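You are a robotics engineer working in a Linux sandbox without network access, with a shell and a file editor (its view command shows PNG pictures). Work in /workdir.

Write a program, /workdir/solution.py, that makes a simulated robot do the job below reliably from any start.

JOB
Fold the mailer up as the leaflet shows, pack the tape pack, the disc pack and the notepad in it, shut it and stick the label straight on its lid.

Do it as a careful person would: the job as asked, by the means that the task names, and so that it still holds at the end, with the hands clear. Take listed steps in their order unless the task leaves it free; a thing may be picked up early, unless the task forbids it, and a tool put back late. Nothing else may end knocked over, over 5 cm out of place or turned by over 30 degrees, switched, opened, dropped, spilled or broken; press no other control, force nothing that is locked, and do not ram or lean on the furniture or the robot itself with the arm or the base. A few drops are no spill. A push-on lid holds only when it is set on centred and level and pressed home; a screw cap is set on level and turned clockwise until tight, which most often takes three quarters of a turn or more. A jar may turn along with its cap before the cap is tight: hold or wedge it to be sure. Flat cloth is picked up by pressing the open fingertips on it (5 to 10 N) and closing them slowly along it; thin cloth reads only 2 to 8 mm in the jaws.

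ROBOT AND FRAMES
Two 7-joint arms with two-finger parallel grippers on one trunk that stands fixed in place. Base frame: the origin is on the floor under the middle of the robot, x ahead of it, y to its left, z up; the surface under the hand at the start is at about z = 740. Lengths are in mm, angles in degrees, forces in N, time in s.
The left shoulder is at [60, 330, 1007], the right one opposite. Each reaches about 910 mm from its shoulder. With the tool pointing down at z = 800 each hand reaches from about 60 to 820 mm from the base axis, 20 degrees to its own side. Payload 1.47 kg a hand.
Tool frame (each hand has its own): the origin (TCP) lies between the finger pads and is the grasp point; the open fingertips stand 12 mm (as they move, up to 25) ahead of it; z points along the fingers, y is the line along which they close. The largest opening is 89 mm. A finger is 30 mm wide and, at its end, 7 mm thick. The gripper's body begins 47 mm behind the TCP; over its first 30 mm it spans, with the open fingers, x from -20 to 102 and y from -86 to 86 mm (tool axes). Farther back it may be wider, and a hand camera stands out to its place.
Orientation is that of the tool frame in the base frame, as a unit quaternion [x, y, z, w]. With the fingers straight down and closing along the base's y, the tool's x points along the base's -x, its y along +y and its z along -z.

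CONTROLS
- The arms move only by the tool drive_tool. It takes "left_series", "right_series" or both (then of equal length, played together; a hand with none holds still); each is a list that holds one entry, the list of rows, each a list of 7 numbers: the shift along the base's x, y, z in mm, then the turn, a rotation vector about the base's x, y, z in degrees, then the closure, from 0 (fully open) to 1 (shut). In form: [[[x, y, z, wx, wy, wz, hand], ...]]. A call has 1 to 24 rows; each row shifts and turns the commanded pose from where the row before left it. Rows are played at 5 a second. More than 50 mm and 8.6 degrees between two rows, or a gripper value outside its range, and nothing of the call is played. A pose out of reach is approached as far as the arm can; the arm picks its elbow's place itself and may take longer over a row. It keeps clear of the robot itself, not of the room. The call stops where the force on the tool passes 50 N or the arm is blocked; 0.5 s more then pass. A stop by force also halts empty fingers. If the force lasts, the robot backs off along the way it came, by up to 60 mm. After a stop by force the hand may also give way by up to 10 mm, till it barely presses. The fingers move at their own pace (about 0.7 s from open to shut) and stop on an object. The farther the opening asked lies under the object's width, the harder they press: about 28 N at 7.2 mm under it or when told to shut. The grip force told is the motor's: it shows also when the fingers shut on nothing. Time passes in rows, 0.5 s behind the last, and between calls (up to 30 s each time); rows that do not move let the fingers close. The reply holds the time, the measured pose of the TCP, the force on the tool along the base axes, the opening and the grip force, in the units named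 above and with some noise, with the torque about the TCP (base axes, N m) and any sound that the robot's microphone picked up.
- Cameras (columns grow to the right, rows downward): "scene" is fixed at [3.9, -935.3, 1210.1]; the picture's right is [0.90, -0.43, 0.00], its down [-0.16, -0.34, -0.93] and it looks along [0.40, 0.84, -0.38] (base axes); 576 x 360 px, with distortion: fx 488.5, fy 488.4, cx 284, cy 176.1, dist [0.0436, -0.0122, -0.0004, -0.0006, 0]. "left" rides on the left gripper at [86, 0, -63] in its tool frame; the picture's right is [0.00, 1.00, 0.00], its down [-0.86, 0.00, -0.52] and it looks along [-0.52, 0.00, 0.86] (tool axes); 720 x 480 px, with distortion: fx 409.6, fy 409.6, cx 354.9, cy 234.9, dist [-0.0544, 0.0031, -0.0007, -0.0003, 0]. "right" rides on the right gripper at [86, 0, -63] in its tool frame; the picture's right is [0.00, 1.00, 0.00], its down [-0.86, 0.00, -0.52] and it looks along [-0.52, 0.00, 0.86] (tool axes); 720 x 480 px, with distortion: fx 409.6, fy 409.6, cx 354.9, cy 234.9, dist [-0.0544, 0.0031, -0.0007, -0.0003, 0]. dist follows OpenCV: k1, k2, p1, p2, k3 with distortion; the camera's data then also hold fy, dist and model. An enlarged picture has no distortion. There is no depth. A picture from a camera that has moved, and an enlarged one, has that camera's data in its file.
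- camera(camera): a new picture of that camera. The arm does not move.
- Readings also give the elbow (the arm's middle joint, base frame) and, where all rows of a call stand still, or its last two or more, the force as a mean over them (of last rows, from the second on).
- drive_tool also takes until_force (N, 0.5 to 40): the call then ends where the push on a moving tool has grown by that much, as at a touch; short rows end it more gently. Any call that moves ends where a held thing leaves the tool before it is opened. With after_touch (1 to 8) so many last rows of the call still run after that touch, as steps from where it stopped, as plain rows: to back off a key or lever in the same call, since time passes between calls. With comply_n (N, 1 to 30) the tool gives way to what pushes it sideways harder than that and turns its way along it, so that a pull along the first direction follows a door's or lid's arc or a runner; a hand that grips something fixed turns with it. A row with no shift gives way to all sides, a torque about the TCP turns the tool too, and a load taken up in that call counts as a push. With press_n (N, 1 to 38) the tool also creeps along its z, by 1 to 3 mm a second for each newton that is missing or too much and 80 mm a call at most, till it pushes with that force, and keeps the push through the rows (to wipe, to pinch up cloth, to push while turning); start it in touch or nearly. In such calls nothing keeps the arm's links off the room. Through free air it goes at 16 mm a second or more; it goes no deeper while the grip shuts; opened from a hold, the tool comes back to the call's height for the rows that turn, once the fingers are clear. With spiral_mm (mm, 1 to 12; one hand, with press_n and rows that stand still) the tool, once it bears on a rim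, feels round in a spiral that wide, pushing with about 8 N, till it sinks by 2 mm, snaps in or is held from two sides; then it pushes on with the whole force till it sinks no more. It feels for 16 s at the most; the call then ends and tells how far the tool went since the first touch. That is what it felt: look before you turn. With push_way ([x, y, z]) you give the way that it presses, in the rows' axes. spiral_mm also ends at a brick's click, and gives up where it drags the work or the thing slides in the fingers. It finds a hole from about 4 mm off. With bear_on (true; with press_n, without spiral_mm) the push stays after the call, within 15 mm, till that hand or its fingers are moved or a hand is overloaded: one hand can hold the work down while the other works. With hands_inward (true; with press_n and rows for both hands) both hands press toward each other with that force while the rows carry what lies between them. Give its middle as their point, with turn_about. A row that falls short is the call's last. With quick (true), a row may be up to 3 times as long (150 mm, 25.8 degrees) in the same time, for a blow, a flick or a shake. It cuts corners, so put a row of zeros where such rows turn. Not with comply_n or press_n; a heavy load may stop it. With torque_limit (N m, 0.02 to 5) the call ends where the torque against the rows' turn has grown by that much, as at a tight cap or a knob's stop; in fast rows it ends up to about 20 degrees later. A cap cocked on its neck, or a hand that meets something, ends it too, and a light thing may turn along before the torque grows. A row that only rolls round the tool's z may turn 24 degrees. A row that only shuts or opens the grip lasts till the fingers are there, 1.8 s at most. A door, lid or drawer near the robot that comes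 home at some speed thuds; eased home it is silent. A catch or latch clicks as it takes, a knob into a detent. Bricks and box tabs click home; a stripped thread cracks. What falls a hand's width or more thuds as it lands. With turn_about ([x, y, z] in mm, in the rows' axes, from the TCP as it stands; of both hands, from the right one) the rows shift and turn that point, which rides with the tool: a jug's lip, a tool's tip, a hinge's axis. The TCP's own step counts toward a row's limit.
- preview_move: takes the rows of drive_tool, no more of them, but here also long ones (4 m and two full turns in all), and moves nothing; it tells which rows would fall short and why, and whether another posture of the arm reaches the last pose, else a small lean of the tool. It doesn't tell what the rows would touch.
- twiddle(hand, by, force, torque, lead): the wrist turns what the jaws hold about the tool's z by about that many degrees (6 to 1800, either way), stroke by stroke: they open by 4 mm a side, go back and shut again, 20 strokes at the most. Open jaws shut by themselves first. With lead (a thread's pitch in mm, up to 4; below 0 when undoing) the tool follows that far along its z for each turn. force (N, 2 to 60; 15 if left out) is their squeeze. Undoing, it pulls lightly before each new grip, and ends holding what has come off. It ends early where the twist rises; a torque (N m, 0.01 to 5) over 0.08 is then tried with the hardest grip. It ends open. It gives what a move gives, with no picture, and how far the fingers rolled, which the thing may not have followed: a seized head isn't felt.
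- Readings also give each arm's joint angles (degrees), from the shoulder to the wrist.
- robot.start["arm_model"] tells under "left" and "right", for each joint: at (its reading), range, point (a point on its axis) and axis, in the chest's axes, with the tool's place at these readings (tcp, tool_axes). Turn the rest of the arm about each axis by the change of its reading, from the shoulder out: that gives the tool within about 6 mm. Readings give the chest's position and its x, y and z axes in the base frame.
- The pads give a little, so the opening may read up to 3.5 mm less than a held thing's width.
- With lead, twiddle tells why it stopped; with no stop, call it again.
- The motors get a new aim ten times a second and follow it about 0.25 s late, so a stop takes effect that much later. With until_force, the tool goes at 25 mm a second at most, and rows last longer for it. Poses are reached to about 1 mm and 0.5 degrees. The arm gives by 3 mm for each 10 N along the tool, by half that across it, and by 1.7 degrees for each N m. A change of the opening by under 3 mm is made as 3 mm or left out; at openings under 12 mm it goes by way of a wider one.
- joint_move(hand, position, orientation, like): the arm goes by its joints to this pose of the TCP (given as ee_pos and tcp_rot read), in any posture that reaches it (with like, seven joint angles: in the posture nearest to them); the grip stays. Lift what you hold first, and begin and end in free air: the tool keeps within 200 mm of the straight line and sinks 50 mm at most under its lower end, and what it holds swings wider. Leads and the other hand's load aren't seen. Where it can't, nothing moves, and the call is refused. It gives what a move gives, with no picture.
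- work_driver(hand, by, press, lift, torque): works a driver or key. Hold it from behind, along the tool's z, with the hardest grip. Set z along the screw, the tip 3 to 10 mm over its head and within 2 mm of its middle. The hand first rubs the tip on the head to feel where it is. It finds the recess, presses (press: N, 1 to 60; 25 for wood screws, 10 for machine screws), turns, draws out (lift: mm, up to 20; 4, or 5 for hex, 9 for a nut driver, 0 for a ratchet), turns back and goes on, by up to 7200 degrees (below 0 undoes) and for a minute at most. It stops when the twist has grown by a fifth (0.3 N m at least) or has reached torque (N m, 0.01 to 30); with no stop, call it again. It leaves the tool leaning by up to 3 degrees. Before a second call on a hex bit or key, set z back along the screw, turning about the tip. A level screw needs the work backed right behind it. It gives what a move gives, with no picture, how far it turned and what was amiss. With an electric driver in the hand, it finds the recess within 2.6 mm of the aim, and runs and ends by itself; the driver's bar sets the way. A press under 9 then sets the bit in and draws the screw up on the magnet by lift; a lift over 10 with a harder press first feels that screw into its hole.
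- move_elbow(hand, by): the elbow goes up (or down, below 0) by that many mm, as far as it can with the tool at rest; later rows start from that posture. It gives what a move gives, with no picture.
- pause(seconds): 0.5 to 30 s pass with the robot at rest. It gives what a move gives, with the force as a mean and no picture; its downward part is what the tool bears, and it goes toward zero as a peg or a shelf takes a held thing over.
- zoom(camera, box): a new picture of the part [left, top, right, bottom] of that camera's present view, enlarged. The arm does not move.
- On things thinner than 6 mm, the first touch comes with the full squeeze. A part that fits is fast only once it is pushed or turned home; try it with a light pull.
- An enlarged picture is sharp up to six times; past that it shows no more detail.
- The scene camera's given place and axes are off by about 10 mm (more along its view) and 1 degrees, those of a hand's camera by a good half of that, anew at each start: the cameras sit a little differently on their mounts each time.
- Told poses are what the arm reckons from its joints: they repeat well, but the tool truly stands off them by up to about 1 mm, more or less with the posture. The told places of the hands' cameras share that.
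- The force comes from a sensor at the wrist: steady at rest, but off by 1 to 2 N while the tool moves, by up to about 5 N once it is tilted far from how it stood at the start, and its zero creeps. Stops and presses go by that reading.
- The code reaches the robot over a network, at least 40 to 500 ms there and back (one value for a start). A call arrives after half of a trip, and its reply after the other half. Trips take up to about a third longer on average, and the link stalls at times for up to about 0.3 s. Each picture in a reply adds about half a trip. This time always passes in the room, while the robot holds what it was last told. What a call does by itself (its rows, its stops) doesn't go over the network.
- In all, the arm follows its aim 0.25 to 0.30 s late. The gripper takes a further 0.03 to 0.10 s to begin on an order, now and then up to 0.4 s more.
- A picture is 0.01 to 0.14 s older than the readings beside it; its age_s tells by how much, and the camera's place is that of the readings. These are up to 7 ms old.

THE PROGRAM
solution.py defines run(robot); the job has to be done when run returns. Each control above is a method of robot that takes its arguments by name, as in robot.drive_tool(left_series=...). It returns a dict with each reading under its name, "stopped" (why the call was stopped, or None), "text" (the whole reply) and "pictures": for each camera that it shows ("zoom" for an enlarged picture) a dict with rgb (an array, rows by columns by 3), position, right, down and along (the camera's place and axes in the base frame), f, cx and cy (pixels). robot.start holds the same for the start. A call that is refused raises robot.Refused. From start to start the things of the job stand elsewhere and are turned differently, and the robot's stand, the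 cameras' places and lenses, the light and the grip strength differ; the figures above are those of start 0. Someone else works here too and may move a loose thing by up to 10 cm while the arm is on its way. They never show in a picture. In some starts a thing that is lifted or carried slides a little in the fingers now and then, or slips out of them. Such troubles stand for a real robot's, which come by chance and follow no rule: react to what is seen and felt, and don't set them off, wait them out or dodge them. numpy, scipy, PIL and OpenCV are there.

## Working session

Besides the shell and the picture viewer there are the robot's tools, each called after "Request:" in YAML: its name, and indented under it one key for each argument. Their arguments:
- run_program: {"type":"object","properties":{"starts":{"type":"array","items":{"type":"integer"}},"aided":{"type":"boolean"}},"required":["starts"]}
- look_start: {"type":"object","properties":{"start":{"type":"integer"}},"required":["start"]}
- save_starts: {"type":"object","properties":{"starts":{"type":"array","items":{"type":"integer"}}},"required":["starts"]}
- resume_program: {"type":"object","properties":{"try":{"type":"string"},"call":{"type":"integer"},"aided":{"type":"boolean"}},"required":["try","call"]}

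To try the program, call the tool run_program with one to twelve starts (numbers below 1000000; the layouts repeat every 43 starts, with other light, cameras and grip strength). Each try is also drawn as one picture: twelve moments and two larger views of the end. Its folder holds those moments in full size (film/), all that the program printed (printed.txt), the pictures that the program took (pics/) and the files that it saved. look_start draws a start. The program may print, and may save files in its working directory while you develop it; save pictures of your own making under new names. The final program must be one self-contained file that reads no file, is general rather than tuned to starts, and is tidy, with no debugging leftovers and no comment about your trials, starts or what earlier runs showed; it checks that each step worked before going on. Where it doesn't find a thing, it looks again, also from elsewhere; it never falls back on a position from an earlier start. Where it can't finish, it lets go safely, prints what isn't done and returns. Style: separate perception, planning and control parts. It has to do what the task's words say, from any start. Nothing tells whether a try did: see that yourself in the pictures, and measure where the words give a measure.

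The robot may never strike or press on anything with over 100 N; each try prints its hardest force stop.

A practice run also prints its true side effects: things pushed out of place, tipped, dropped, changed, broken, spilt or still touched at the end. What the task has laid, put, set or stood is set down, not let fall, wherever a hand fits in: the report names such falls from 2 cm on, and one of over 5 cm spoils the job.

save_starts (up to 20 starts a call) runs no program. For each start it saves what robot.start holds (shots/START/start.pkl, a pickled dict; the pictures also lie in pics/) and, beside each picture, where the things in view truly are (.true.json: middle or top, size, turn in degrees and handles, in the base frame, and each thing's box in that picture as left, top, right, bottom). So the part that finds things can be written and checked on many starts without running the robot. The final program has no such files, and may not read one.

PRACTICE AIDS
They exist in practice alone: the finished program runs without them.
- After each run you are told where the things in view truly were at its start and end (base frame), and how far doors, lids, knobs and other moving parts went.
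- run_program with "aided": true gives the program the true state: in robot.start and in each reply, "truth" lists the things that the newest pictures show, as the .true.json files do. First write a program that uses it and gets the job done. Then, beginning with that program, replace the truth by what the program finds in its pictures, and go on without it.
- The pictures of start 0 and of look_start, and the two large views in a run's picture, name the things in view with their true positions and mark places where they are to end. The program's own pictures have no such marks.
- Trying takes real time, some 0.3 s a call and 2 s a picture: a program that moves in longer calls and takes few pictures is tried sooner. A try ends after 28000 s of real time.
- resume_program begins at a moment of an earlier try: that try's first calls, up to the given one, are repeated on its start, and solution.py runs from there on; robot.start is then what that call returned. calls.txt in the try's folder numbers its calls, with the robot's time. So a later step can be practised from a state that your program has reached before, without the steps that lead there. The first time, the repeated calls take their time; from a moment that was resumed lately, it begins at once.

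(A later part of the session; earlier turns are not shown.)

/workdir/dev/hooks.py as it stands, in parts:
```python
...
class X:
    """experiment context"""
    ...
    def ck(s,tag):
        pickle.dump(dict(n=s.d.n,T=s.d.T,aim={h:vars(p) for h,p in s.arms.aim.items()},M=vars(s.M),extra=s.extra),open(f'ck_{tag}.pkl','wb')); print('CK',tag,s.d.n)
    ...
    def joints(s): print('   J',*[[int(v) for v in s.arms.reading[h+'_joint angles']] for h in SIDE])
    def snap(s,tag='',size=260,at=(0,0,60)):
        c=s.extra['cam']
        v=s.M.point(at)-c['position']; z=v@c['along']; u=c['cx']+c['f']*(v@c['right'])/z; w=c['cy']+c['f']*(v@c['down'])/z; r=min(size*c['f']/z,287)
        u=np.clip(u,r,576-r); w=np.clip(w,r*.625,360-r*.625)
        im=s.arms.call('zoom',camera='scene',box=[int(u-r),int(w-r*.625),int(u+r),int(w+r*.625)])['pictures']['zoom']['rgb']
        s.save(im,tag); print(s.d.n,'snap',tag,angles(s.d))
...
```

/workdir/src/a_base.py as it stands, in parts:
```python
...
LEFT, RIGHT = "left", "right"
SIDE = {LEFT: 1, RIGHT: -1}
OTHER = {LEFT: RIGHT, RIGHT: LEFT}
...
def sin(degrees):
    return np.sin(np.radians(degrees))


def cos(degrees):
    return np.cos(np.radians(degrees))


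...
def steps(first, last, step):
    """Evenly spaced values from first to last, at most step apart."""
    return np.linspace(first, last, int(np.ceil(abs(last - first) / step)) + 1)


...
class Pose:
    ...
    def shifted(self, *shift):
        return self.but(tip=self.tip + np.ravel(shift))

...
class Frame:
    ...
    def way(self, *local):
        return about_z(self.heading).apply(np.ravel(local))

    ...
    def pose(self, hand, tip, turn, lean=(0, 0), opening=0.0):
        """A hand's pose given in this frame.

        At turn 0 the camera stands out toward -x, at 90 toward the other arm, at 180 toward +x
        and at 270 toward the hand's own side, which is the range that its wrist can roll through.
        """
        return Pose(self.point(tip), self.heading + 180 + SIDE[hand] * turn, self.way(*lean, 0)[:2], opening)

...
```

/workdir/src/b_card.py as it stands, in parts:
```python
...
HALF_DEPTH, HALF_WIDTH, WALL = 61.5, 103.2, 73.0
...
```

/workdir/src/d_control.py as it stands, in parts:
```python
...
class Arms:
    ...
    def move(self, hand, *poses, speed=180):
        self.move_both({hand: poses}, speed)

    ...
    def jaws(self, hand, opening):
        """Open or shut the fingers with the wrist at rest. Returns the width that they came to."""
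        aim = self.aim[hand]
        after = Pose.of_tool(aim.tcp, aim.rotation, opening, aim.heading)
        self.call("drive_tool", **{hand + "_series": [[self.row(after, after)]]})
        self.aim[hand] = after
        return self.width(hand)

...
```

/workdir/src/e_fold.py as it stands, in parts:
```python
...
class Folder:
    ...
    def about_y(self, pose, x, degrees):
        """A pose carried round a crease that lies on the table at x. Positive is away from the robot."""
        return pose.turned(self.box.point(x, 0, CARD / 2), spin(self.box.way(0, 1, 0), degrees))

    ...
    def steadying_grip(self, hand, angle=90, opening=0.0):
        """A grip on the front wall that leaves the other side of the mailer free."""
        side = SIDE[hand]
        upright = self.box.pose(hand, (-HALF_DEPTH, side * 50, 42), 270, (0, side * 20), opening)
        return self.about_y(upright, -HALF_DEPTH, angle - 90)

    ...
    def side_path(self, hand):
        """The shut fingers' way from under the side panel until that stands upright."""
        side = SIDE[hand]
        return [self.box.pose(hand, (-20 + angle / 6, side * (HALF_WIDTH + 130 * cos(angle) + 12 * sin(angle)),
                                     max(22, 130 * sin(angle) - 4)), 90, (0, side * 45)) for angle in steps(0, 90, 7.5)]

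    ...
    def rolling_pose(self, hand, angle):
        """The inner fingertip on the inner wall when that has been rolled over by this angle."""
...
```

```bash
cd /workdir; cat src/a_base.py src/b_card.py src/d_control.py
```

```text
import cv2
import numpy as np
from scipy.spatial.transform import Rotation

# ---------------------------------------------------------------- geometry

LEFT, RIGHT = "left", "right"
SIDE = {LEFT: 1, RIGHT: -1}
OTHER = {LEFT: RIGHT, RIGHT: LEFT}
OPEN = 88.8
POINT_DOWN = Rotation.from_quat([0, 1, 0, 0])


class Failure(Exception):
    """A step did not work and cannot be put right."""


def vec(*values):
    return np.array(values, float)


def sin(degrees):
    return np.sin(np.radians(degrees))


def cos(degrees):
    return np.cos(np.radians(degrees))


def wrap(degrees, period=360):
    return (degrees + period / 2) % period - period / 2


def spin(axis, degrees):
    return Rotation.from_rotvec(np.asarray(axis, float) * degrees, degrees=True)


def about_z(degrees):
    return spin((0, 0, 1), degrees)


def steps(first, last, step):
    """Evenly spaced values from first to last, at most step apart."""
    return np.linspace(first, last, int(np.ceil(abs(last - first) / step)) + 1)


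def reach(opening):
    """How far the fingertips stand ahead of the TCP at this opening."""
    return float(np.interp(opening, [0, 8.4, 22, 33, 44, 56, 67, 78, OPEN],
                           [24.7, 25.5, 25.5, 25.1, 24.1, 22.3, 19.8, 16.6, 12.5]))


class Pose:
    """A hand's pose in the base frame.

    tip lies midway between the fingertips, heading is the side that the camera stands out to,
    and lean is a level vector: the way the wrist leans off the vertical, in degrees.
    """

    def __init__(self, tip, heading, lean=(0, 0), opening=0.0):
        self.tip = np.array(tip, float)
        self.heading = float(heading)
        self.lean = np.array(lean, float)
        self.opening = float(opening)

    @classmethod
    def of_tool(cls, tcp, rotation, opening, near):
        """The pose of a tool frame, with its heading within half a turn of near."""
        back = -rotation.apply([0, 0, 1])
        level = max(np.hypot(back[0], back[1]), 1e-9)
        lean = back[:2] / level * np.degrees(np.arctan2(level, back[2]))
        camera = (spin((-lean[1], lean[0], 0), 1).inv() * rotation).apply([1, 0, 0])
        heading = near + wrap(np.degrees(np.arctan2(camera[1], camera[0])) - near)
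        return cls(tcp - back * reach(opening), heading, lean, opening)

    @property
    def rotation(self):
        return spin((-self.lean[1], self.lean[0], 0), 1) * about_z(self.heading + 180) * POINT_DOWN

    @property
    def tcp(self):
        return self.tip - self.rotation.apply([0, 0, reach(self.opening)])

    def but(self, **changes):
        return Pose(**{**vars(self), **changes})

    def shifted(self, *shift):
        return self.but(tip=self.tip + np.ravel(shift))

    def backed(self, distance):
        return self.shifted(self.rotation.apply([0, 0, -distance]))

    def turned(self, point, turn):
        """This pose carried round a point by a rotation."""
        heading = self.heading + turn.as_rotvec(degrees=True)[2]
        return Pose.of_tool(point + turn.apply(self.tcp - point), turn * self.rotation, self.opening, heading)

    def towards(self, other, part):
        return Pose(*(mine + (theirs - mine) * part
                      for mine, theirs in zip(vars(self).values(), vars(other).values())))


class Frame:
    """A level frame: an origin and the heading of its x axis."""

    def __init__(self, origin, heading):
        self.origin = np.array(origin, float)
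        self.heading = float(heading)

    def way(self, *local):
        return about_z(self.heading).apply(np.ravel(local))

    def point(self, *local):
        return self.origin + self.way(*local)

    def local(self, points):
        return about_z(-self.heading).apply(np.asarray(points, float) - self.origin)

    def pose(self, hand, tip, turn, lean=(0, 0), opening=0.0):
        """A hand's pose given in this frame.

        At turn 0 the camera stands out toward -x, at 90 toward the other arm, at 180 toward +x
        and at 270 toward the hand's own side, which is the range that its wrist can roll through.
        """
        return Pose(self.point(tip), self.heading + 180 + SIDE[hand] * turn, self.way(*lean, 0)[:2], opening)

    def pad_pose(self, hand, point, facing, turn, lean=(0, 0), opening=OPEN):
        """A pose with the tip of one pad at a point: the pad whose face looks along facing."""
        pose = self.pose(hand, point, turn, lean, opening)
        across = pose.rotation.apply([0, 1, 0])
        return pose.shifted(across * np.sign(across @ self.way(facing)) * opening / 2)


# ---------------------------------------------------------------- the mailer's shape
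# Its frame lies on the table under the middle of the base, with x toward the lid and y to the left.

TABLE = 740.0
CARD = 3.0
HALF_DEPTH, HALF_WIDTH, WALL = 61.5, 103.2, 73.0
LID, FLAP, SIDE_PANEL = 119.5, 65.0, 150.0


def mirrored(half):
    return half + [(x, -y) for x, y in reversed(half)]


def make_panels():
    """For each panel: its parent, a point on its crease, the crease's axis and its flat outline."""
    panels = {
        "base": (None, (0, 0), (0, 0), mirrored([(-61.5, 103.2), (61.5, 103.2)])),
        "front": ("base", (-61.5, 0), (0, 1),
                  mirrored([(-61.5, 100), (-134.5, 100), (-134.5, 11), (-127, 8), (-123.5, 0)])),
        "back": ("base", (61.5, 0), (0, -1), mirrored([(61.5, 100), (134.7, 100)])),
        "lid": ("back", (134.7, 0), (0, -1), mirrored([(134.7, 92), (254, 92)])),
        "flap": ("lid", (254, 0), (0, -1), mirrored([(254, 86.5), (299, 86.5), (313, 81), (319, 66.5)])),
    }
    ear = [(64.5, 100), (64.5, 152), (68.5, 156), (116, 156), (129.5, 131), (132, 100)]
    wing = [(136.5, 92), (137, 100), (140.5, 110), (146, 120), (154, 130), (165, 140), (186.5, 155), (223, 155), (246, 92)]
    for name, side in SIDE.items():
        for part, parent, crease, outline in (
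                ("front ear", "front", 100, [(-x, y) for x, y in ear]),
                ("back ear", "back", 100, ear),
                ("wing", "lid", 92, wing),
                ("outer", "base", 103.2, [(-62.5, 103.2), (-62.5, 176.2), (62.5, 176.2), (62.5, 103.2)]),
                ("top", f"{name} outer", 176.2, [(-58.5, 176.2), (-58.5, 183.1), (58.5, 183.1), (58.5, 176.2)]),
                ("inner", f"{name} top", 183.1, [(-58.5, 183.1), (-55.5, 253), (55.5, 253), (58.5, 183.1)])):
            panels[f"{name} {part}"] = (parent, (0, side * crease), (side, 0), [(x, side * y) for x, y in outline])
    return panels


PANELS = make_panels()


def placements(folds):
    """For each panel the rotation matrix and shift that take it from flat to the given fold angles."""
    placed = {None: (np.eye(3), np.zeros(3))}
    for name, (parent, crease, axis, _) in PANELS.items():
        turn, shift = placed[parent]
        fold = cv2.Rodrigues(vec(*axis, 0) * np.radians(folds.get(name, 0)))[0]
        pivot = vec(*crease, CARD / 2)
        placed[name] = turn @ fold, shift + turn @ (pivot - fold @ pivot)
    return placed

# ---------------------------------------------------------------- control: the arms

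class Arms:
    """Moves the two hands through poses and keeps track of what they were last told."""

    ROW_TIME = 0.2
    ROWS_A_CALL = 24
    UNLOADED = 2.5
    GIVE = 0.6

    def __init__(self, robot):
        self.robot = robot
        self.reading = robot.start
        self.bearing = {}
        self.aim = {hand: Pose((0, 0, 0), 180, opening=OPEN) for hand in SIDE}
        for hand in SIDE:
            self.aim[hand] = self.measured(hand)

    def call(self, control, **arguments):
        reply = getattr(self.robot, control)(**arguments)
        if "left_ee_pos" in reply:
            self.reading = reply
        return reply

    def measured(self, hand):
        aim = self.aim[hand]
        return Pose.of_tool(np.array(self.reading[hand + "_ee_pos"]),
                            Rotation.from_quat(self.reading[hand + "_tcp_rot"]), aim.opening, aim.heading)

    def force(self, hand):
        return np.array(self.reading[hand + "_wrist_force"])

    def width(self, hand):
        return self.reading[hand + "_grip_width"]

    def rows(self, paths, speed):
        """The poses that each hand passes through, row by row."""
        now = {hand: self.aim[hand] for hand in paths}
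        series = {hand: [] for hand in paths}
        for index in range(max(map(len, paths.values()))):
            goal = {hand: path[min(index, len(path) - 1)] for hand, path in paths.items()}
            count = 1
            for hand in paths:
                a, b = now[hand], goal[hand]
                turn = abs(b.heading - a.heading) + np.linalg.norm(b.lean - a.lean)
                length = np.linalg.norm(b.tip - a.tip) / (speed * self.ROW_TIME)
                count = max(count, length, turn / 8, abs(b.opening - a.opening) / 25)
            count = int(np.ceil(count - 1e-6))
            for hand in paths:
                series[hand] += [now[hand].towards(goal[hand], (k + 1) / count) for k in range(count)]
            now = goal
        return series

    @staticmethod
    def row(before, after):
        turn = (after.rotation * before.rotation.inv()).as_rotvec(degrees=True)
        closure = np.clip(1 - after.opening / OPEN, 0, 1)
        return [float(value) for value in (*(after.tcp - before.tcp), *turn, closure)]

    def drive(self, paths, speed=180, **options):
        """Play one path for each given hand. Returns why it was stopped, or None."""
        for hand in paths:
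            if np.linalg.norm(self.force(hand)) < self.UNLOADED:
                self.aim[hand] = self.measured(hand)
        series = self.rows(paths, speed)
        for first in range(0, len(next(iter(series.values()))), self.ROWS_A_CALL):
            arguments = {}
            for hand, poses in series.items():
                poses = [self.aim[hand]] + poses[first:first + self.ROWS_A_CALL]
                arguments[hand + "_series"] = [[self.row(a, b) for a, b in zip(poses, poses[1:])]]
                self.aim[hand] = poses[-1]
            stopped = self.call("drive_tool", **arguments, **options)["stopped"]
            if stopped or options:
                for hand in series:
                    self.aim[hand] = self.measured(hand)
            if stopped:
                return stopped
        return None

    def move(self, hand, *poses, speed=180):
        self.move_both({hand: poses}, speed)

    def move_both(self, paths, speed=180):
        stopped = self.drive(paths, speed)
        if stopped:
            raise Failure("a move was " + stopped)

    def shift(self, hand, *shift, speed=180):
        self.move(hand, self.aim[hand].shifted(*shift), speed=speed)

    def jaws(self, hand, opening):
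        """Open or shut the fingers with the wrist at rest. Returns the width that they came to."""
        aim = self.aim[hand]
        after = Pose.of_tool(aim.tcp, aim.rotation, opening, aim.heading)
        self.call("drive_tool", **{hand + "_series": [[self.row(after, after)]]})
        self.aim[hand] = after
        return self.width(hand)

    def touch(self, hand, shift, force=2.0, speed=12):
        """Go along a shift until something is felt. Returns whether it was."""
        return self.drive({hand: [self.aim[hand].shifted(shift)]}, speed, until_force=force) is not None

    def press(self, hand, poses, way, force, speed=20, **options):
        """Go through poses while pushing along way."""
        way = [float(value) for value in np.asarray(way) / np.linalg.norm(way)]
        return self.drive({hand: poses}, speed, press_n=force, push_way=way, **options)

    def bear(self, hand, force, way=(0, 0, -1)):
        """Push, and keep pushing until this hand is moved again."""
        self.press(hand, [self.aim[hand]] * 4, way, force, bear_on=True)
        self.bearing[hand] = np.asarray(way) / np.linalg.norm(way) * (force * self.GIVE + 20)

    def ease_off(self, hand):
        """End a push by going back the way it came, so that the hand drags nothing along."""
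        self.shift(hand, -self.bearing.pop(hand), speed=50)
```

```bash
cd /workdir; cat src/e_fold.py; cat dev/exp.py; cat dev/build.py
```

```text
# ---------------------------------------------------------------- control: folding the mailer

class Folder:
    """Folds the mailer. box is its frame as last seen or carried."""

    GRIP_Y, GRIP_Z = 28, 48

    def __init__(self, arms, box):
        self.arms = arms
        self.box = box

    def about_y(self, pose, x, degrees):
        """A pose carried round a crease that lies on the table at x. Positive is away from the robot."""
        return pose.turned(self.box.point(x, 0, CARD / 2), spin(self.box.way(0, 1, 0), degrees))

    def front_grip(self, hand, angle=90, opening=0.0):
        """The pose of a hand on the front wall when that stands at this angle."""
        upright = self.box.pose(hand, (-HALF_DEPTH, SIDE[hand] * self.GRIP_Y, self.GRIP_Z), 90, opening=opening)
        return self.about_y(upright, -HALF_DEPTH, angle - 90)

    def steadying_grip(self, hand, angle=90, opening=0.0):
        """A grip on the front wall that leaves the other side of the mailer free."""
        side = SIDE[hand]
        upright = self.box.pose(hand, (-HALF_DEPTH, side * 50, 42), 270, (0, side * 20), opening)
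        return self.about_y(upright, -HALF_DEPTH, angle - 90)

    def hold_down(self, hand, force):
        self.arms.touch(hand, (0, 0, -20))
        self.arms.bear(hand, force, self.box.way(-0.3, 0, -1))

    def lift_front_wall(self):
        """Pry the front wall off the table with a pad pressed against its edge, and take hold of it."""
        arms, box, y = self.arms, self.box, -self.GRIP_Y

        def pad(x, z, opening=44):
            return box.pad_pose(RIGHT, (x, y, z), (1, 0, 0), 90, (-6, 0), opening)

        def edge(angle):
            return box.way(-WALL * cos(angle), 0, WALL * sin(angle))

        holder = box.pose(LEFT, (42, y, 17), 225, (22, 20))
        start = pad(-HALF_DEPTH - WALL - 6, 7)
        arms.move_both({LEFT: [holder.shifted(0, 0, 150), holder], RIGHT: [start.shifted(0, 0, 160), start]})
        arms.touch(RIGHT, (0, 0, -12))
        self.hold_down(LEFT, 34)
        arms.press(RIGHT, [arms.aim[RIGHT]] * 8, box.way(1, 0, -0.1), 14)
        for first, last in ((0, 8), (8, 20), (20, 35), (35, 50)):
            now, middle = arms.aim[RIGHT], (first + last) / 2
            path = [now.shifted(edge(angle) - edge(first)) for angle in steps(first, last, 1.5 if first < 10 else 3)[1:]]
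            arms.press(RIGHT, path, box.way(cos(middle), 0, -sin(middle)), 14)
        outside = -HALF_DEPTH - WALL - 8
        arms.move(RIGHT, pad(-115, 62), pad(outside, 50, 70), pad(outside, 6, 70), speed=70)
        arms.move(RIGHT, *[pad(-HALF_DEPTH - WALL * cos(angle), max(6, 79 * sin(angle) - 29),
                               np.interp(angle, (25, 50, 90), (70, 38, 16))) for angle in steps(20, 86, 6)], speed=50)
        arms.move(RIGHT, self.front_grip(RIGHT, opening=14), self.front_grip(RIGHT), speed=40)
        arms.ease_off(LEFT)
        arms.move(RIGHT, self.front_grip(RIGHT), speed=40)

    def carry(self, hand, goal, speed=70):
        """Slide the mailer over the table by what a hand holds of it."""
        start, grip = self.box, self.arms.aim[hand]
        turn = goal.heading - start.heading
        path = [grip.turned(start.origin, about_z(turn * part)).shifted((goal.origin - start.origin) * part)
                for part in np.linspace(0, 1, 2 + int(abs(turn) / 3))[1:]]
        self.arms.move(hand, *path, speed=speed)
        self.box = goal

    def overfold_front_wall(self, top=150):
        path = [*steps(90, top, 6)[1:], *steps(top, 88, 6)[1:]]
        self.arms.move(RIGHT, *[self.front_grip(RIGHT, angle) for angle in path], speed=60)

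    def break_back_crease(self):
        """Hold the back wall down and swing the base up by the front wall."""
        arms, box = self.arms, self.box

        def swung(angle):
            grip = self.front_grip(RIGHT, 90 + angle * 0.1)
            hinge = box.point(-HALF_DEPTH, 0, CARD / 2)
            depth = 2 * HALF_DEPTH
            return grip.shifted(box.point(HALF_DEPTH - depth * cos(angle), 0, CARD / 2 + depth * sin(angle)) - hinge)

        holder = box.pose(LEFT, (112, 40, 19), 225, (12, 32))
        arms.move(LEFT, holder.shifted(0, 0, 30), holder)
        self.hold_down(LEFT, 14)
        arms.move(RIGHT, *map(swung, steps(0, 100, 5)), speed=80)
        arms.move(RIGHT, *map(swung, steps(100, 60, 5)), speed=80)
        arms.ease_off(LEFT)
        arms.move(LEFT, arms.aim[LEFT].shifted(box.way(0, 200, 130)))
        arms.move(RIGHT, *map(swung, steps(60, 0, 5)), speed=80)

    def wing_grip(self, angle, opening=0.0):
        """The pose of the left hand on the lid's left wing when the back wall stands at this angle."""
        upright = self.box.pose(LEFT, (HALF_DEPTH, 118, 135), 270, (0, 55), opening)
        return self.about_y(upright, HALF_DEPTH, 90 - angle)

    def overfold_back_wall(self, top=148):
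        arms = self.arms
        ready = self.wing_grip(40, 70)
        arms.move(LEFT, ready.backed(60).shifted(0, 0, 30), ready.backed(60))
        arms.move(LEFT, ready, self.wing_grip(42), speed=70)
        arms.move(LEFT, *[self.wing_grip(angle) for angle in steps(42, 65, 6)], speed=90)
        arms.move(RIGHT, self.front_grip(RIGHT, 78), self.front_grip(RIGHT, 76, 40), speed=40)
        arms.move(RIGHT, arms.aim[RIGHT].backed(60), self.box.pose(RIGHT, (-60, -260, 230), 180, opening=40))
        arms.move(LEFT, *[self.wing_grip(angle).shifted(0, 0, -3) for angle in steps(65, top, 5)], speed=100)
        arms.move(LEFT, *[self.wing_grip(angle).shifted(0, 0, -1) for angle in steps(top, 85, 5)], speed=100)
        arms.move(LEFT, self.wing_grip(82, 60), speed=40)
        arms.move(LEFT, arms.aim[LEFT].backed(70))

    def take_front_wall(self, hand, angle):
        """Take the leaning front wall between the pads, to steady the mailer."""
        ready = self.steadying_grip(hand, angle, 44)
        self.arms.move(hand, ready.backed(90), ready.backed(45))
        self.arms.move(hand, ready, self.steadying_grip(hand, angle, 16), self.steadying_grip(hand, angle), speed=70)
        self.arms.move(hand, self.steadying_grip(hand, 80).shifted(0, 0, -1.5), speed=40)

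    def ear_path(self, hand, end):
        """The shut fingers' way round the front (-1) or back (1) ear, low down so that the wall keeps standing."""
        side = SIDE[hand]
        # Each station: distance in from the wall, y, height, the hand's turn, its lean along x and outward.
        if end > 0:
            stations = [(-42, 190, 62, 195, -12, 48), (-42, 144, 22, 195, -12, 48), (10, 143, 22, 195, -18, 45),
                        (32, 135, 22, 200, -20, 42), (44, 116, 22, 205, -18, 42), (44, 92, 22, 225, -18, 40),
                        (34, 68, 22, 245, -24, 32), (25, 58, 22, 245, -26, 32)]
        else:
            stations = [(-42, 140, 100, 180, -12, 15), (-42, 140, 20, 180, -12, 15), (12, 142, 20, 180, -12, 15),
                        (34, 134, 20, 180, -14, 15), (46, 116, 20, 180, -16, 15), (46, 92, 20, 180, -16, 18),
                        (36, 68, 20, 180, -12, 20), (27, 58, 20, 180, -8, 20)]
        return [self.box.pose(hand, (end * (HALF_DEPTH - inward), side * y, z), turn, (along, side * outward))
                for inward, y, z, turn, along, outward in stations]

    def fold_ear(self, hand, end):
        path = self.ear_path(hand, end)
        self.arms.move(hand, path[0].shifted(0, 0, 70), path[0])
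        self.arms.move(hand, *path[1:5], speed=70)
        self.arms.move(hand, *path[5:], speed=70)
        self.arms.move(hand, *path[-2:-5:-1], speed=90)
        self.arms.move(hand, self.arms.aim[hand].backed(100))

    def side_path(self, hand):
        """The shut fingers' way from under the side panel until that stands upright."""
        side = SIDE[hand]
        return [self.box.pose(hand, (-20 + angle / 6, side * (HALF_WIDTH + 130 * cos(angle) + 12 * sin(angle)),
                                     max(22, 130 * sin(angle) - 4)), 90, (0, side * 45)) for angle in steps(0, 90, 7.5)]

    def raise_side(self, hand):
        """Tilt the mailer, reach under its side panel and stand that up."""
        arms, box, side, other = self.arms, self.box, SIDE[hand], OTHER[hand]
        level = arms.aim[other]
        tilted = level.turned(box.point(0, -side * (HALF_WIDTH + SIDE_PANEL), 0), spin(box.way(side, 0, 0), 9))
        path = self.side_path(hand)
        arms.move(hand, path[0].shifted(box.way(0, side * 45, 120)))
        arms.move(other, tilted, speed=60)
        arms.move(hand, path[0].shifted(box.way(0, side * 45, 25)), path[0], speed=80)
        arms.move(other, level, speed=60)
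        arms.move(hand, *path[1:7], speed=90)
        arms.move(hand, *path[7:], speed=90)

    def rolling_pose(self, hand, angle):
        """The inner fingertip on the inner wall when that has been rolled over by this angle."""
        side = SIDE[hand]
        inner = np.interp(angle, (0, 90), (103, 98)) - 50 * sin(angle) + 12 * max(cos(angle), 0)
        opening = np.interp(angle, (55, 90), (0, 1)) * (np.interp(angle, (100, 135), (112, 106)) - inner)
        height = 77 + 50 * cos(angle)
        return self.box.pose(hand, (-5, side * (inner + opening / 2), height), np.interp(angle, (0, 70), (90, 0)),
                             (0, side * np.interp(angle, (0, 70), (45, 0))), opening)
def run(robot):
    x=X(robot,('021','walls')); a=x.arms; f=x.f
    x.frame(); f.take_front_wall(RIGHT,74)
    a.move(LEFT,a.aim[LEFT].but(opening=0).shifted(0,30,0))
    f.fold_ear(LEFT,1); x.snap('ear1')
    f.fold_ear(LEFT,-1); x.snap('ears'); x.ck('ears')
    f.raise_side(LEFT); x.snap('raised'); x.ck('raised'); x.joints()
    a.move(RIGHT,f.steadying_grip(RIGHT,89).shifted(0,0,-1.5),speed=40)
    for t0,t1 in ((0,45),(45,90),(90,130),(130,160),(160,178)):
        a.move(LEFT,*[f.rolling_pose(LEFT,t) for t in steps(t0,t1,7)[1:]],speed=50); x.snap(str(t1),200); x.ck('r%d'%t1)
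    a.jaws(LEFT,0); x.snap('shut',200); x.joints()
import sys,glob
# usage: build.py final | build.py dev/exp.py
src=''.join(open(f).read() for f in sorted(glob.glob('/workdir/src/*.py')))
if sys.argv[1]!='final': src+='\n\n'+open('/workdir/dev/hooks.py').read()+'\n'+open(sys.argv[1]).read()
compile(src,'solution.py','exec')
open('/workdir/solution.py','w').write(src)
```

```bash
cd /workdir; cat dev/hooks.py dev/ik.py dev/mont.py dev/truth.py; ls runs runs/022_start5; cat runs/022_start5/printed.txt | cut -c1-260
```

```text
import sys; sys.path.insert(0,'/workdir/dev')
from drv import *
class X:
    """experiment context"""
    def __init__(s,robot,resume=None):
        s.d=Dev(robot); s.arms=Arms(s.d); s.extra={}; s.f=Folder(s.arms,None); s.auto=True; s.last=''
        if resume:
            run,tag=resume; st=pickle.load(open(glob.glob(f'/workdir/runs/{run}*/ck_{tag}.pkl')[0],'rb'))
            s.d.n=st['n']; s.d.T={**st['T'],**s.d.T}; s.arms.aim={h:Pose(**v) for h,v in st['aim'].items()}; s.f.box=Frame(**st['M']); s.extra=st.get('extra',{})
        else: s.frame()
        if 'cam' not in s.extra: s.extra['cam']={k:v for k,v in robot.start['pictures']['scene'].items() if k!='rgb'}
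        call=s.arms.call
        def traced(control,**k):
            r=call(control,**k)
            if s.auto and control in('drive_tool','joint_move'):
                fr=sys._getframe(1)
                while fr.f_locals.get('self') is s.arms or fr.f_code.co_name in('hold_down','let_go','traced'): fr=fr.f_back
                s.st(fr.f_code.co_name[:9],[h for h in SIDE if h+'_series' in k or k.get('hand')==h])
            return r
        s.arms.call=traced
    @property
    def M(s): return s.f.box
    def ck(s,tag):
        pickle.dump(dict(n=s.d.n,T=s.d.T,aim={h:vars(p) for h,p in s.arms.aim.items()},M=vars(s.M),extra=s.extra),open(f'ck_{tag}.pkl','wb')); print('CK',tag,s.d.n)
    def true_frame(s):
        m=s.d.T['mailer']; return Frame((m['centre'][0],m['centre'][1],740),m['yaw']+90)
    def frame(s):
        s.f.box=s.true_frame(); return s.M
    def st(s,tag='',hands=(LEFT,RIGHT)):
        a=s.arms; M=s.M; m=s.d.T['mailer']; I=lambda v:','.join('%.0f'%(c+1e-3) for c in v).replace('-0','0')
        hs=' '.join(f"{h[0].upper()}({I(M.local(a.measured(h).tip))})F({I(about_z(-M.heading).apply(a.force(h)))})w{a.width(h):.0f}" for h in hands)
        an=angles(s.d); ms=f"M({I(M.local(m['centre']))}) {m['yaw']+90-M.heading:.0f} t{m['tilt']}"
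        new=[t for t in an.split() if t not in s.last.split()]; s.last=an
        print(f"{s.d.n} {tag} {hs} {' '.join(new)} {ms}")
    def joints(s): print('   J',*[[int(v) for v in s.arms.reading[h+'_joint angles']] for h in SIDE])
    def snap(s,tag='',size=260,at=(0,0,60)):
        c=s.extra['cam']
        v=s.M.point(at)-c['position']; z=v@c['along']; u=c['cx']+c['f']*(v@c['right'])/z; w=c['cy']+c['f']*(v@c['down'])/z; r=min(size*c['f']/z,287)
        u=np.clip(u,r,576-r); w=np.clip(w,r*.625,360-r*.625)
        im=s.arms.call('zoom',camera='scene',box=[int(u-r),int(w-r*.625),int(u+r),int(w+r*.625)])['pictures']['zoom']['rgb']
        s.save(im,tag); print(s.d.n,'snap',tag,angles(s.d))
    def hand(s,h,tag=''):
        s.save(s.arms.call('camera',camera=h)['pictures'][h]['rgb'],tag)
    def save(s,im,tag):
        im=cv2.resize(np.ascontiguousarray(im[...,::-1]),(576,360),interpolation=cv2.INTER_AREA); cv2.putText(im,f'{s.d.n} {tag}',(4,18),0,.6,(0,255,255),2)
        s.d.k+=1; cv2.imwrite('dbg_%02d.png'%s.d.k,im)
import sys,pickle,glob; sys.path.insert(0,'/workdir/dev')
exec(open('/workdir/src/a_base.py').read())
np.set_printoptions(precision=0,suppress=True,linewidth=200)
AM=pickle.load(open('/workdir/shots/5/start.pkl','rb'))['arm_model']
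def rod(a,t):
    K=np.array([[0,-a[2],a[1]],[a[2],0,-a[0]],[-a[1],a[0],0]]); return np.eye(3)+np.sin(t)*K+(1-np.cos(t))*K@K
def fk(h,q):
    m=AM[h]; R=np.eye(3); p=np.zeros(3); ax=[];pt=[]
    for i in range(7):
        a=np.array(m['axis'][i]); a/=np.linalg.norm(a); c=np.array(m['point'][i])
        ax.append(R@a); pt.append(R@c+p)
        r=rod(a,np.radians(q[i]-m['at'][i])); p=p+R@(c-r@c); R=R@r
    return R@np.array(m['tcp'])+p+[0,0,1007],R@np.array(m['tool_axes']).T,np.array(ax),np.array(pt)+[0,0,1007]
def ik(h,pose,q0,n=60,home=None):
    q=np.array(q0,float); lo,hi=np.array(AM[h]['range']).T; tp=pose.tcp; tR=pose.rotation.as_matrix()
    for _ in range(n):
        p,R,ax,pt=fk(h,q); e=np.r_[(tp-p)/300,Rotation.from_matrix(tR@R.T).as_rotvec()]
        if np.abs(e).max()<1e-3: break
        J=np.vstack([np.cross(ax,p-pt).T/300,ax.T])
        w=np.clip(np.minimum(q-lo,hi-q)/30,.05,1)
        d=w*(J.T@np.linalg.solve((J*w)@J.T+1e-3*np.eye(6),e))
        d*=min(1,.3/np.abs(d).max()); q=np.clip(q+np.degrees(d),lo,hi)
    p,R,ax,pt=fk(h,q)
    return q,np.linalg.norm(tp-p)+3*np.degrees(Rotation.from_matrix(tR@R.T).magnitude()),pt[3]
def follow(h,poses,q=None,start=None):
    q=np.array(AM[h]['at']) if q is None else q
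    now=start or Pose(np.array(AM[h]['tcp'])+[0,0,995],180,(0,0),OPEN); out=[]
    for g in poses:
        n=int(max(np.linalg.norm(g.tip-now.tip)/40,(abs(g.heading-now.heading)+np.linalg.norm(g.lean-now.lean))/12))+1
        for k in range(n): q,e,el=ik(h,now.towards(g,(k+1)/n),q,n=25)
        now=g; out.append((q,e,el))
    return out
def boxes(w):
    r=reach(w); h=w/2; L=50+w*.405; B=[]
    for s in (1,-1):
        for x,y,z in (((-15,15),(h,h+6),(r-8,r)),((-15,15),(h,h+12.5),(r-42,r-8)),((-15,15),(h,h+22),(r-55,r-42)),((-15,15),(h,L),(-75,max(r-55,-43)))):
            B.append((x,sorted((s*y[0],s*y[1])),z))
    B+=[((-27,27),(-51,51),(-70,-43)),((-37,37),(-51,51),(-150,-70)),((-58,-35),(-20,20),(-118,-75)),((75,110),(-22,22),(-95,-58)),((30,90),(-15,15),(-125,-85)),((-42,42),(-42,42),(-290,-150))]
    return np.array(B,float)
def cloud(p,step=8):
    P=[]
    for b in boxes(p.opening):
        g=np.stack(np.meshgrid(*[np.linspace(a,c,max(2,int((c-a)/step)+1)) for a,c in b]),-1).reshape(-1,3)
        P.append(g[((g==b[:,0])|(g==b[:,1])).any(1)])
    return p.rotation.apply(np.vstack(P))+p.tcp
def dist(p,P,skip=0):
    L=p.rotation.inv().apply(P-p.tcp); B=boxes(p.opening); B=B[B[:,2,0]<reach(p.opening)-skip]
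    d=np.maximum(B[None,:,:,0]-L[:,None],L[:,None]-B[None,:,:,1])
    o=np.linalg.norm(np.maximum(d,0),axis=-1)+np.minimum(d.max(-1),0)
    i=np.unravel_index(o.argmin(),o.shape); return o.min(),P[i[0]],L[i[0]]
def gap(a,b): return dist(a,cloud(b))[0]
exec(open('/workdir/src/b_card.py').read())
def card(M,folds,only=None,skip=(),step=5):
    pl=placements(folds); out=[]
    for n,(par,c,ax,poly) in PANELS.items():
        if (only and n not in only) or n in skip: continue
        poly=np.array(poly,np.float32); lo,hi=poly.min(0),poly.max(0)
        g=np.stack(np.meshgrid(np.arange(lo[0],hi[0],step*2),np.arange(lo[1],hi[1],step*2)),-1).reshape(-1,2)
        g=[p for p in g if cv2.pointPolygonTest(poly,(float(p[0]),float(p[1])),False)>0]
        for a,b in zip(poly,np.roll(poly,1,0)): g+=list(np.linspace(a,b,int(np.linalg.norm(a-b)/step)+2))
        g=np.c_[g,np.full(len(g),1.5)]; R,t=pl[n]; out.append(g@R.T+t)
    P=np.vstack(out); return about_z(M.heading).apply(P)+M.origin
import sys,glob,cv2,numpy as np
d=sorted(glob.glob('/workdir/runs/*'))[-1] if len(sys.argv)<2 or sys.argv[1]=='-' else glob.glob(f'/workdir/runs/{sys.argv[1]}*')[0]
f=sorted(glob.glob(d+'/dbg_*.png'))
if len(sys.argv)>2: f=eval('f['+sys.argv[2]+']')
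a=[cv2.imread(x) for x in f]; n=2 if len(a)<=4 else 3
while len(a)%n: a.append(a[0]*0)
m=np.vstack([np.hstack(a[i:i+n]) for i in range(0,len(a),n)])
if n==3: m=cv2.resize(m,None,fx=.85,fy=.85,interpolation=cv2.INTER_AREA)
cv2.imwrite('/workdir/v/m.png',m); print(d,len(f))
import json,numpy as np
def truth(s):
    T={}
    for c in ['scene','left','right']:
        for t in json.load(open(f'/workdir/shots/{s}/pics/000_{c}.true.json'))['things']: T[t['name']]=t
    return T
def corners(t,size=None):
    size=size or t['size']; a=np.radians(t['yaw']);u=np.array([np.cos(a),np.sin(a)])*size[0]/2;v=np.array([-np.sin(a),np.cos(a)])*size[1]/2;c=np.array(t['centre'][:2])
    return np.array([c+u+v,c+u-v,c-u-v,c-u+v])
runs:
004_start0
005_start0
006_start5
007_start5
008_start5
009_start5
010_start5
011_start5
012_start5
013_start5
014_start5
015_start5
016_start5
017_start5
018_start5
019_start5
020_start5
021_start5
022_start5

runs/022_start5:
calls.txt
ck_ears.pkl
ck_r130.pkl
ck_r160.pkl
ck_r178.pkl
ck_r45.pkl
ck_r90.pkl
ck_raised.pkl
dbg_01.png
dbg_02.png
dbg_03.png
dbg_04.png
dbg_05.png
dbg_06.png
dbg_07.png
dbg_08.png
dbg_09.png
film
film.png
pics
printed.txt
solution.py
50 take_fron R(-85,-66,81)F(0,2,1)w43 B=66 F=74 lFE?-1 lLW=2 rFE=-1 M(0,0,1) 0 t0
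51 take_fron R(-72,-50,41)F(1,2,2)w3 B=65 lFE=-1 lLW=1 M(1,0,2) 0 t0
52 take_fron R(-68,-49,41)F(1,2,4)w3 B=64 F=80 M(2,0,1) 0 t0
53 run L(88,209,174)F(0,1,0)w0  M(1,0,1) 0 t0
54 fold_ear L(105,190,61)F(0,1,0)w0 lFE?-1 M(1,0,2) 0 t0
55 fold_ear L(17,116,23)F(0,2,0)w0 B=78 lBE=82 lFE=-1 M(2,0,1) 0 t0
56 fold_ear L(37,58,23)F(-1,1,0)w0 B=59 F=79 lBE=145 M(2,0,2) 0 t0
57 fold_ear L(17,117,22)F(0,1,0)w0 B=58 F=80 lBE=77 M(1,0,2) 0 t0
58 fold_ear L(-11,182,92)F(0,0,0)w0 B=57 lBE=73 lLW?1 M(1,0,2) 0 t0
59 snap ear1 B=57 F=80 lBE=73 lFE=-1 lLW?1 rFE=-1
60 fold_ear L(-103,140,101)F(0,1,0)w0 lBE?73 M(1,0,2) 0 t0
61 fold_ear L(-14,116,20)F(0,2,1)w0 B=58 lBE=73 lFE=83 M(1,-1,2) 0 t0
62 fold_ear L(-35,58,20)F(1,1,0)w0 lFE=163 M(0,-1,2) 0 t0
63 fold_ear L(-16,116,21)F(0,0,0)w0 lFE=85 M(0,0,2) 0 t0
64 fold_ear L(-43,142,113)F(0,0,0)w0 lFE=84 M(0,0,2) 0 t0
65 snap ears B=58 F=80 lBE=73 lFE=84 lLW?1 rFE=-1
CK ears 65
66 raise_sid L(-19,278,142)F(0,1,0)w0 lBE?73 M(0,0,2) 0 t0
67 raise_sid R(-68,-59,72)F(1,1,2)w3 B=55 F=67 rIW=1 rWT=1 M(2,-11,15) -2 t12
68 raise_sid L(-20,235,23)F(0,4,1)w0 B=54 F=72 lOW=-1 rIW?1 M(2,-13,17) -2 t8
69 raise_sid R(-68,-48,45)F(0,1,9)w3 B=55 F=80 lBE=73 M(3,0,2) -1 t0
70 raise_sid L(-13,204,88)F(0,1,0)w0  M(3,1,1) -1 t0
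71 raise_sid L(-4,114,126)F(0,1,0)w0 B?55 lLW=1 M(3,1,2) -1 t0
72 snap raised B?55 F=80 lBE=73 lFE=84 lLW=1 rIW?1 rWT=1
CK raised 72
   J [69, 3, -43, 137, 73, 43, -120] [66, -13, -38, 165, 43, 8, 73]
73 run R(-60,-48,45)F(0,1,8)w3 B=55 F=89 M(3,2,2) 0 t0
74 run L(-5,74,112)F(0,0,0)w0  M(3,2,2) 0 t0
75 snap 45 B=55 F=89 lBE=73 lFE=84 lLW=1 rIW?1 rWT=1
CK r45 75
76 run L(-5,80,77)F(0,0,0)w64  M(3,2,1) 0 t0
77 snap 90 B=55 F=89 lBE=73 lFE=84 lLW=1 rIW?1 rWT=1
CK r90 77
78 run L(-5,84,44)F(0,0,1)w47 lFE=86 lLW?1 M(3,2,1) 0 t0
79 snap 130 B=55 F=89 lBE=73 lFE=86 lLW?1 rIW?1 rWT=1
CK r130 79
80 run L(-5,94,31)F(0,0,0)w25 lFE=87 M(3,2,1) 0 t0
81 snap 160 B=55 F=89 lBE=73 lFE=87 lLW?1 rIW?1 rWT=1
CK r160 81
82 run L(-5,101,27)F(0,0,0)w10 lFE=88 M(3,2,1) 0 t0
83 snap 178 B=55 F=89 lBE=73 lFE=88 lLW?1 rIW?1 rWT=1
CK r178 83
84 run L(-5,102,27)F(0,2,0)w3 lFE=90 M(3,2,2) 0 t0
85 snap shut B=55 F=89 lBE=73 lFE=90 lLW?1 rIW?1 rWT=1
   J [77, 25, -37, 120, 23, 40, -155] [60, -7, -38, 157, 36, 24, 79]
```

View /workdir/v/leaf.png

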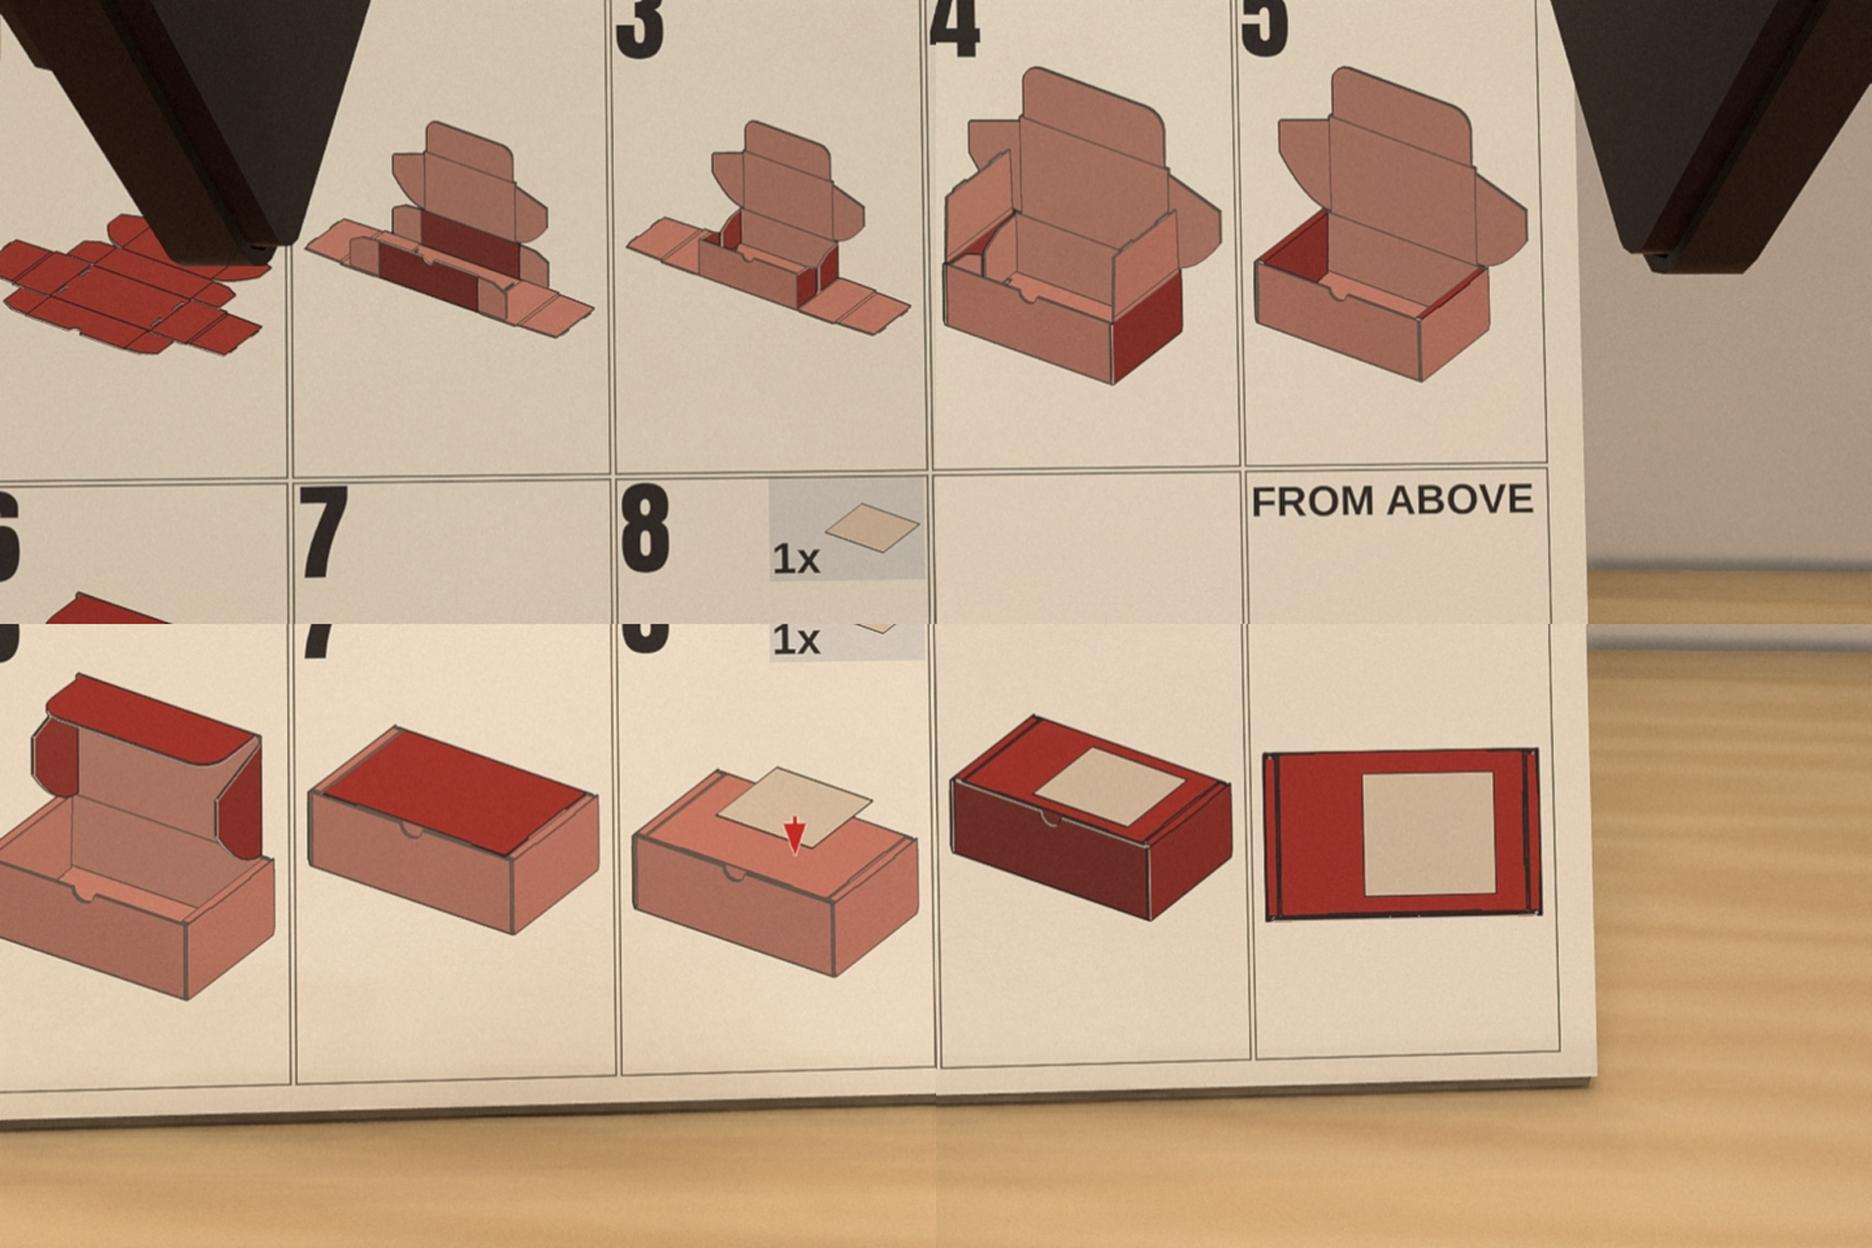

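```bash
cd /workdir; python3 dev/mont.py 022 0:4; cat dev/drv.py
```

```text
/workdir/runs/022_start5 4
"""development driver: truth, checkpoints, debug pictures"""
import glob, pickle, os, numpy as np, cv2
np.set_printoptions(precision=1,suppress=True,linewidth=220)
class Dev:
    def __init__(s,robot,offset=0):
        s.r=robot; s.start=robot.start; s.Refused=robot.Refused; s.n=offset; s.T={}; s.seen=set(); s.note(robot.start); s.k=0
    def note(s,r):
        if r.get('truth'):
            s.seen={t['name'] for t in r['truth']}
            for t in r['truth']: s.T[t['name']]=t
    def __getattr__(s,name):
        def f(**k):
            s.n+=1
            r=getattr(s.r,name)(**k); s.note(r)
            if name in('drive_tool','joint_move','pause'):
                extra=[l for l in r['text'].split('\n') if not l.startswith(('time','left_','right_','chest','left joints','right joints')) and 'as much as was asked' not in l]
                if extra: print('   >>',s.n,' | '.join(extra)[:260])
            return r
        return f
SHORT={'front wall':'F','back wall':'B','lid':'Lid','tuck flap':'T'}
def angles(d):
    o=[]
    for n,t in sorted(d.T.items()):
        if 'now' in t and abs(t['now'])>.9:
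            m=n[7:]; o.append(SHORT.get(m) or m[0]+''.join(w[0] for w in m.split()[1:]).upper())
            o[-1]+=('=' if n in d.seen else '?')+'%.0f'%t['now']
    return ' '.join(o)
```

View /workdir/v/m.png

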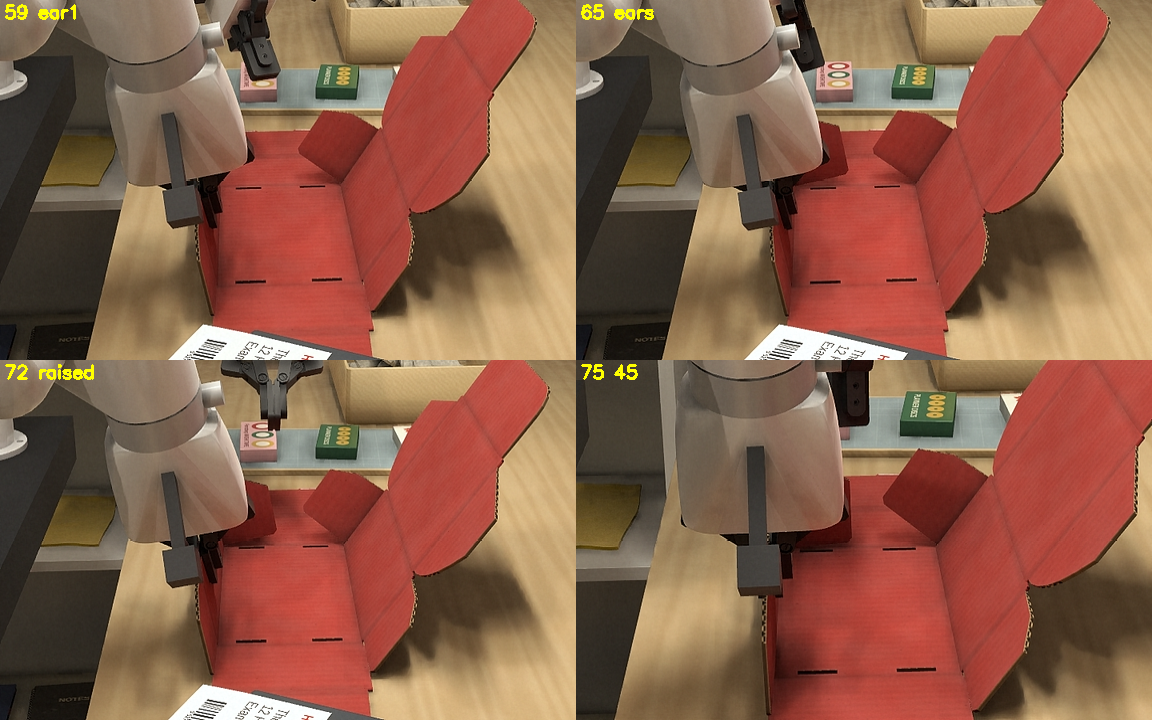

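```bash
cd /workdir; python3 - <<'E'
import re
s=open('src/e_fold.py').read()
a=s.index('    def side_path'); b=s.index('    def rolling_pose')
s=s[:a]+'''    def side_path(self, hand):
        """The shut fingers' way from under the side panel until that stands upright."""
        side = SIDE[hand]
        return [self.box.pose(hand, (-30 + angle / 4, side * (HALF_WIDTH + 135 * cos(angle) + 14 * sin(angle)),
                                     max(14, 130 * sin(angle) - 4)), 90, (0, side * 45)) for angle in steps(0, 90, 7.5)]

    def raise_side(self, hand):
        """Tip the mailer back, reach under its side panel and stand that up."""
        arms, box, side, other = self.arms, self.box, SIDE[hand], OTHER[hand]
        level = arms.aim[other]
        tipped = [self.about_y(level, HALF_DEPTH, angle) for angle in steps(0, 24, 6)]
        path = self.side_path(hand)
        outside = path[0].shifted(box.way(0, side * 40, 0))
        arms.move(hand, outside.shifted(0, 0, 120))
        arms.move(other, *tipped, speed=70)
        arms.move(hand, outside, path[0], speed=80)
        arms.move(other, *reversed(tipped), speed=70)
        arms.move(hand, *path[1:7], speed=90)
        arms.move(hand, *path[7:], speed=90)

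'''+s[b:]
open('src/e_fold.py','w').write(s)
E
cat > dev/exp.py <<'E'
def run(robot):
    x=X(robot,('022','ears')); a=x.arms; f=x.f
    f.raise_side(LEFT); x.snap('raised'); x.ck('raised'); x.joints()
    a.move(RIGHT,f.steadying_grip(RIGHT,89).shifted(0,0,-1.5),speed=40)
    for t0,t1 in ((0,45),(45,90),(90,130),(130,160),(160,178)):
        a.move(LEFT,*[f.rolling_pose(LEFT,t) for t in steps(t0,t1,7)[1:]],speed=50); x.snap(str(t1),200); x.ck('r%d'%t1)
    a.jaws(LEFT,0); x.snap('shut',200); x.joints()
E
python3 dev/build.py dev/exp.py
```

```text
(no output)
```

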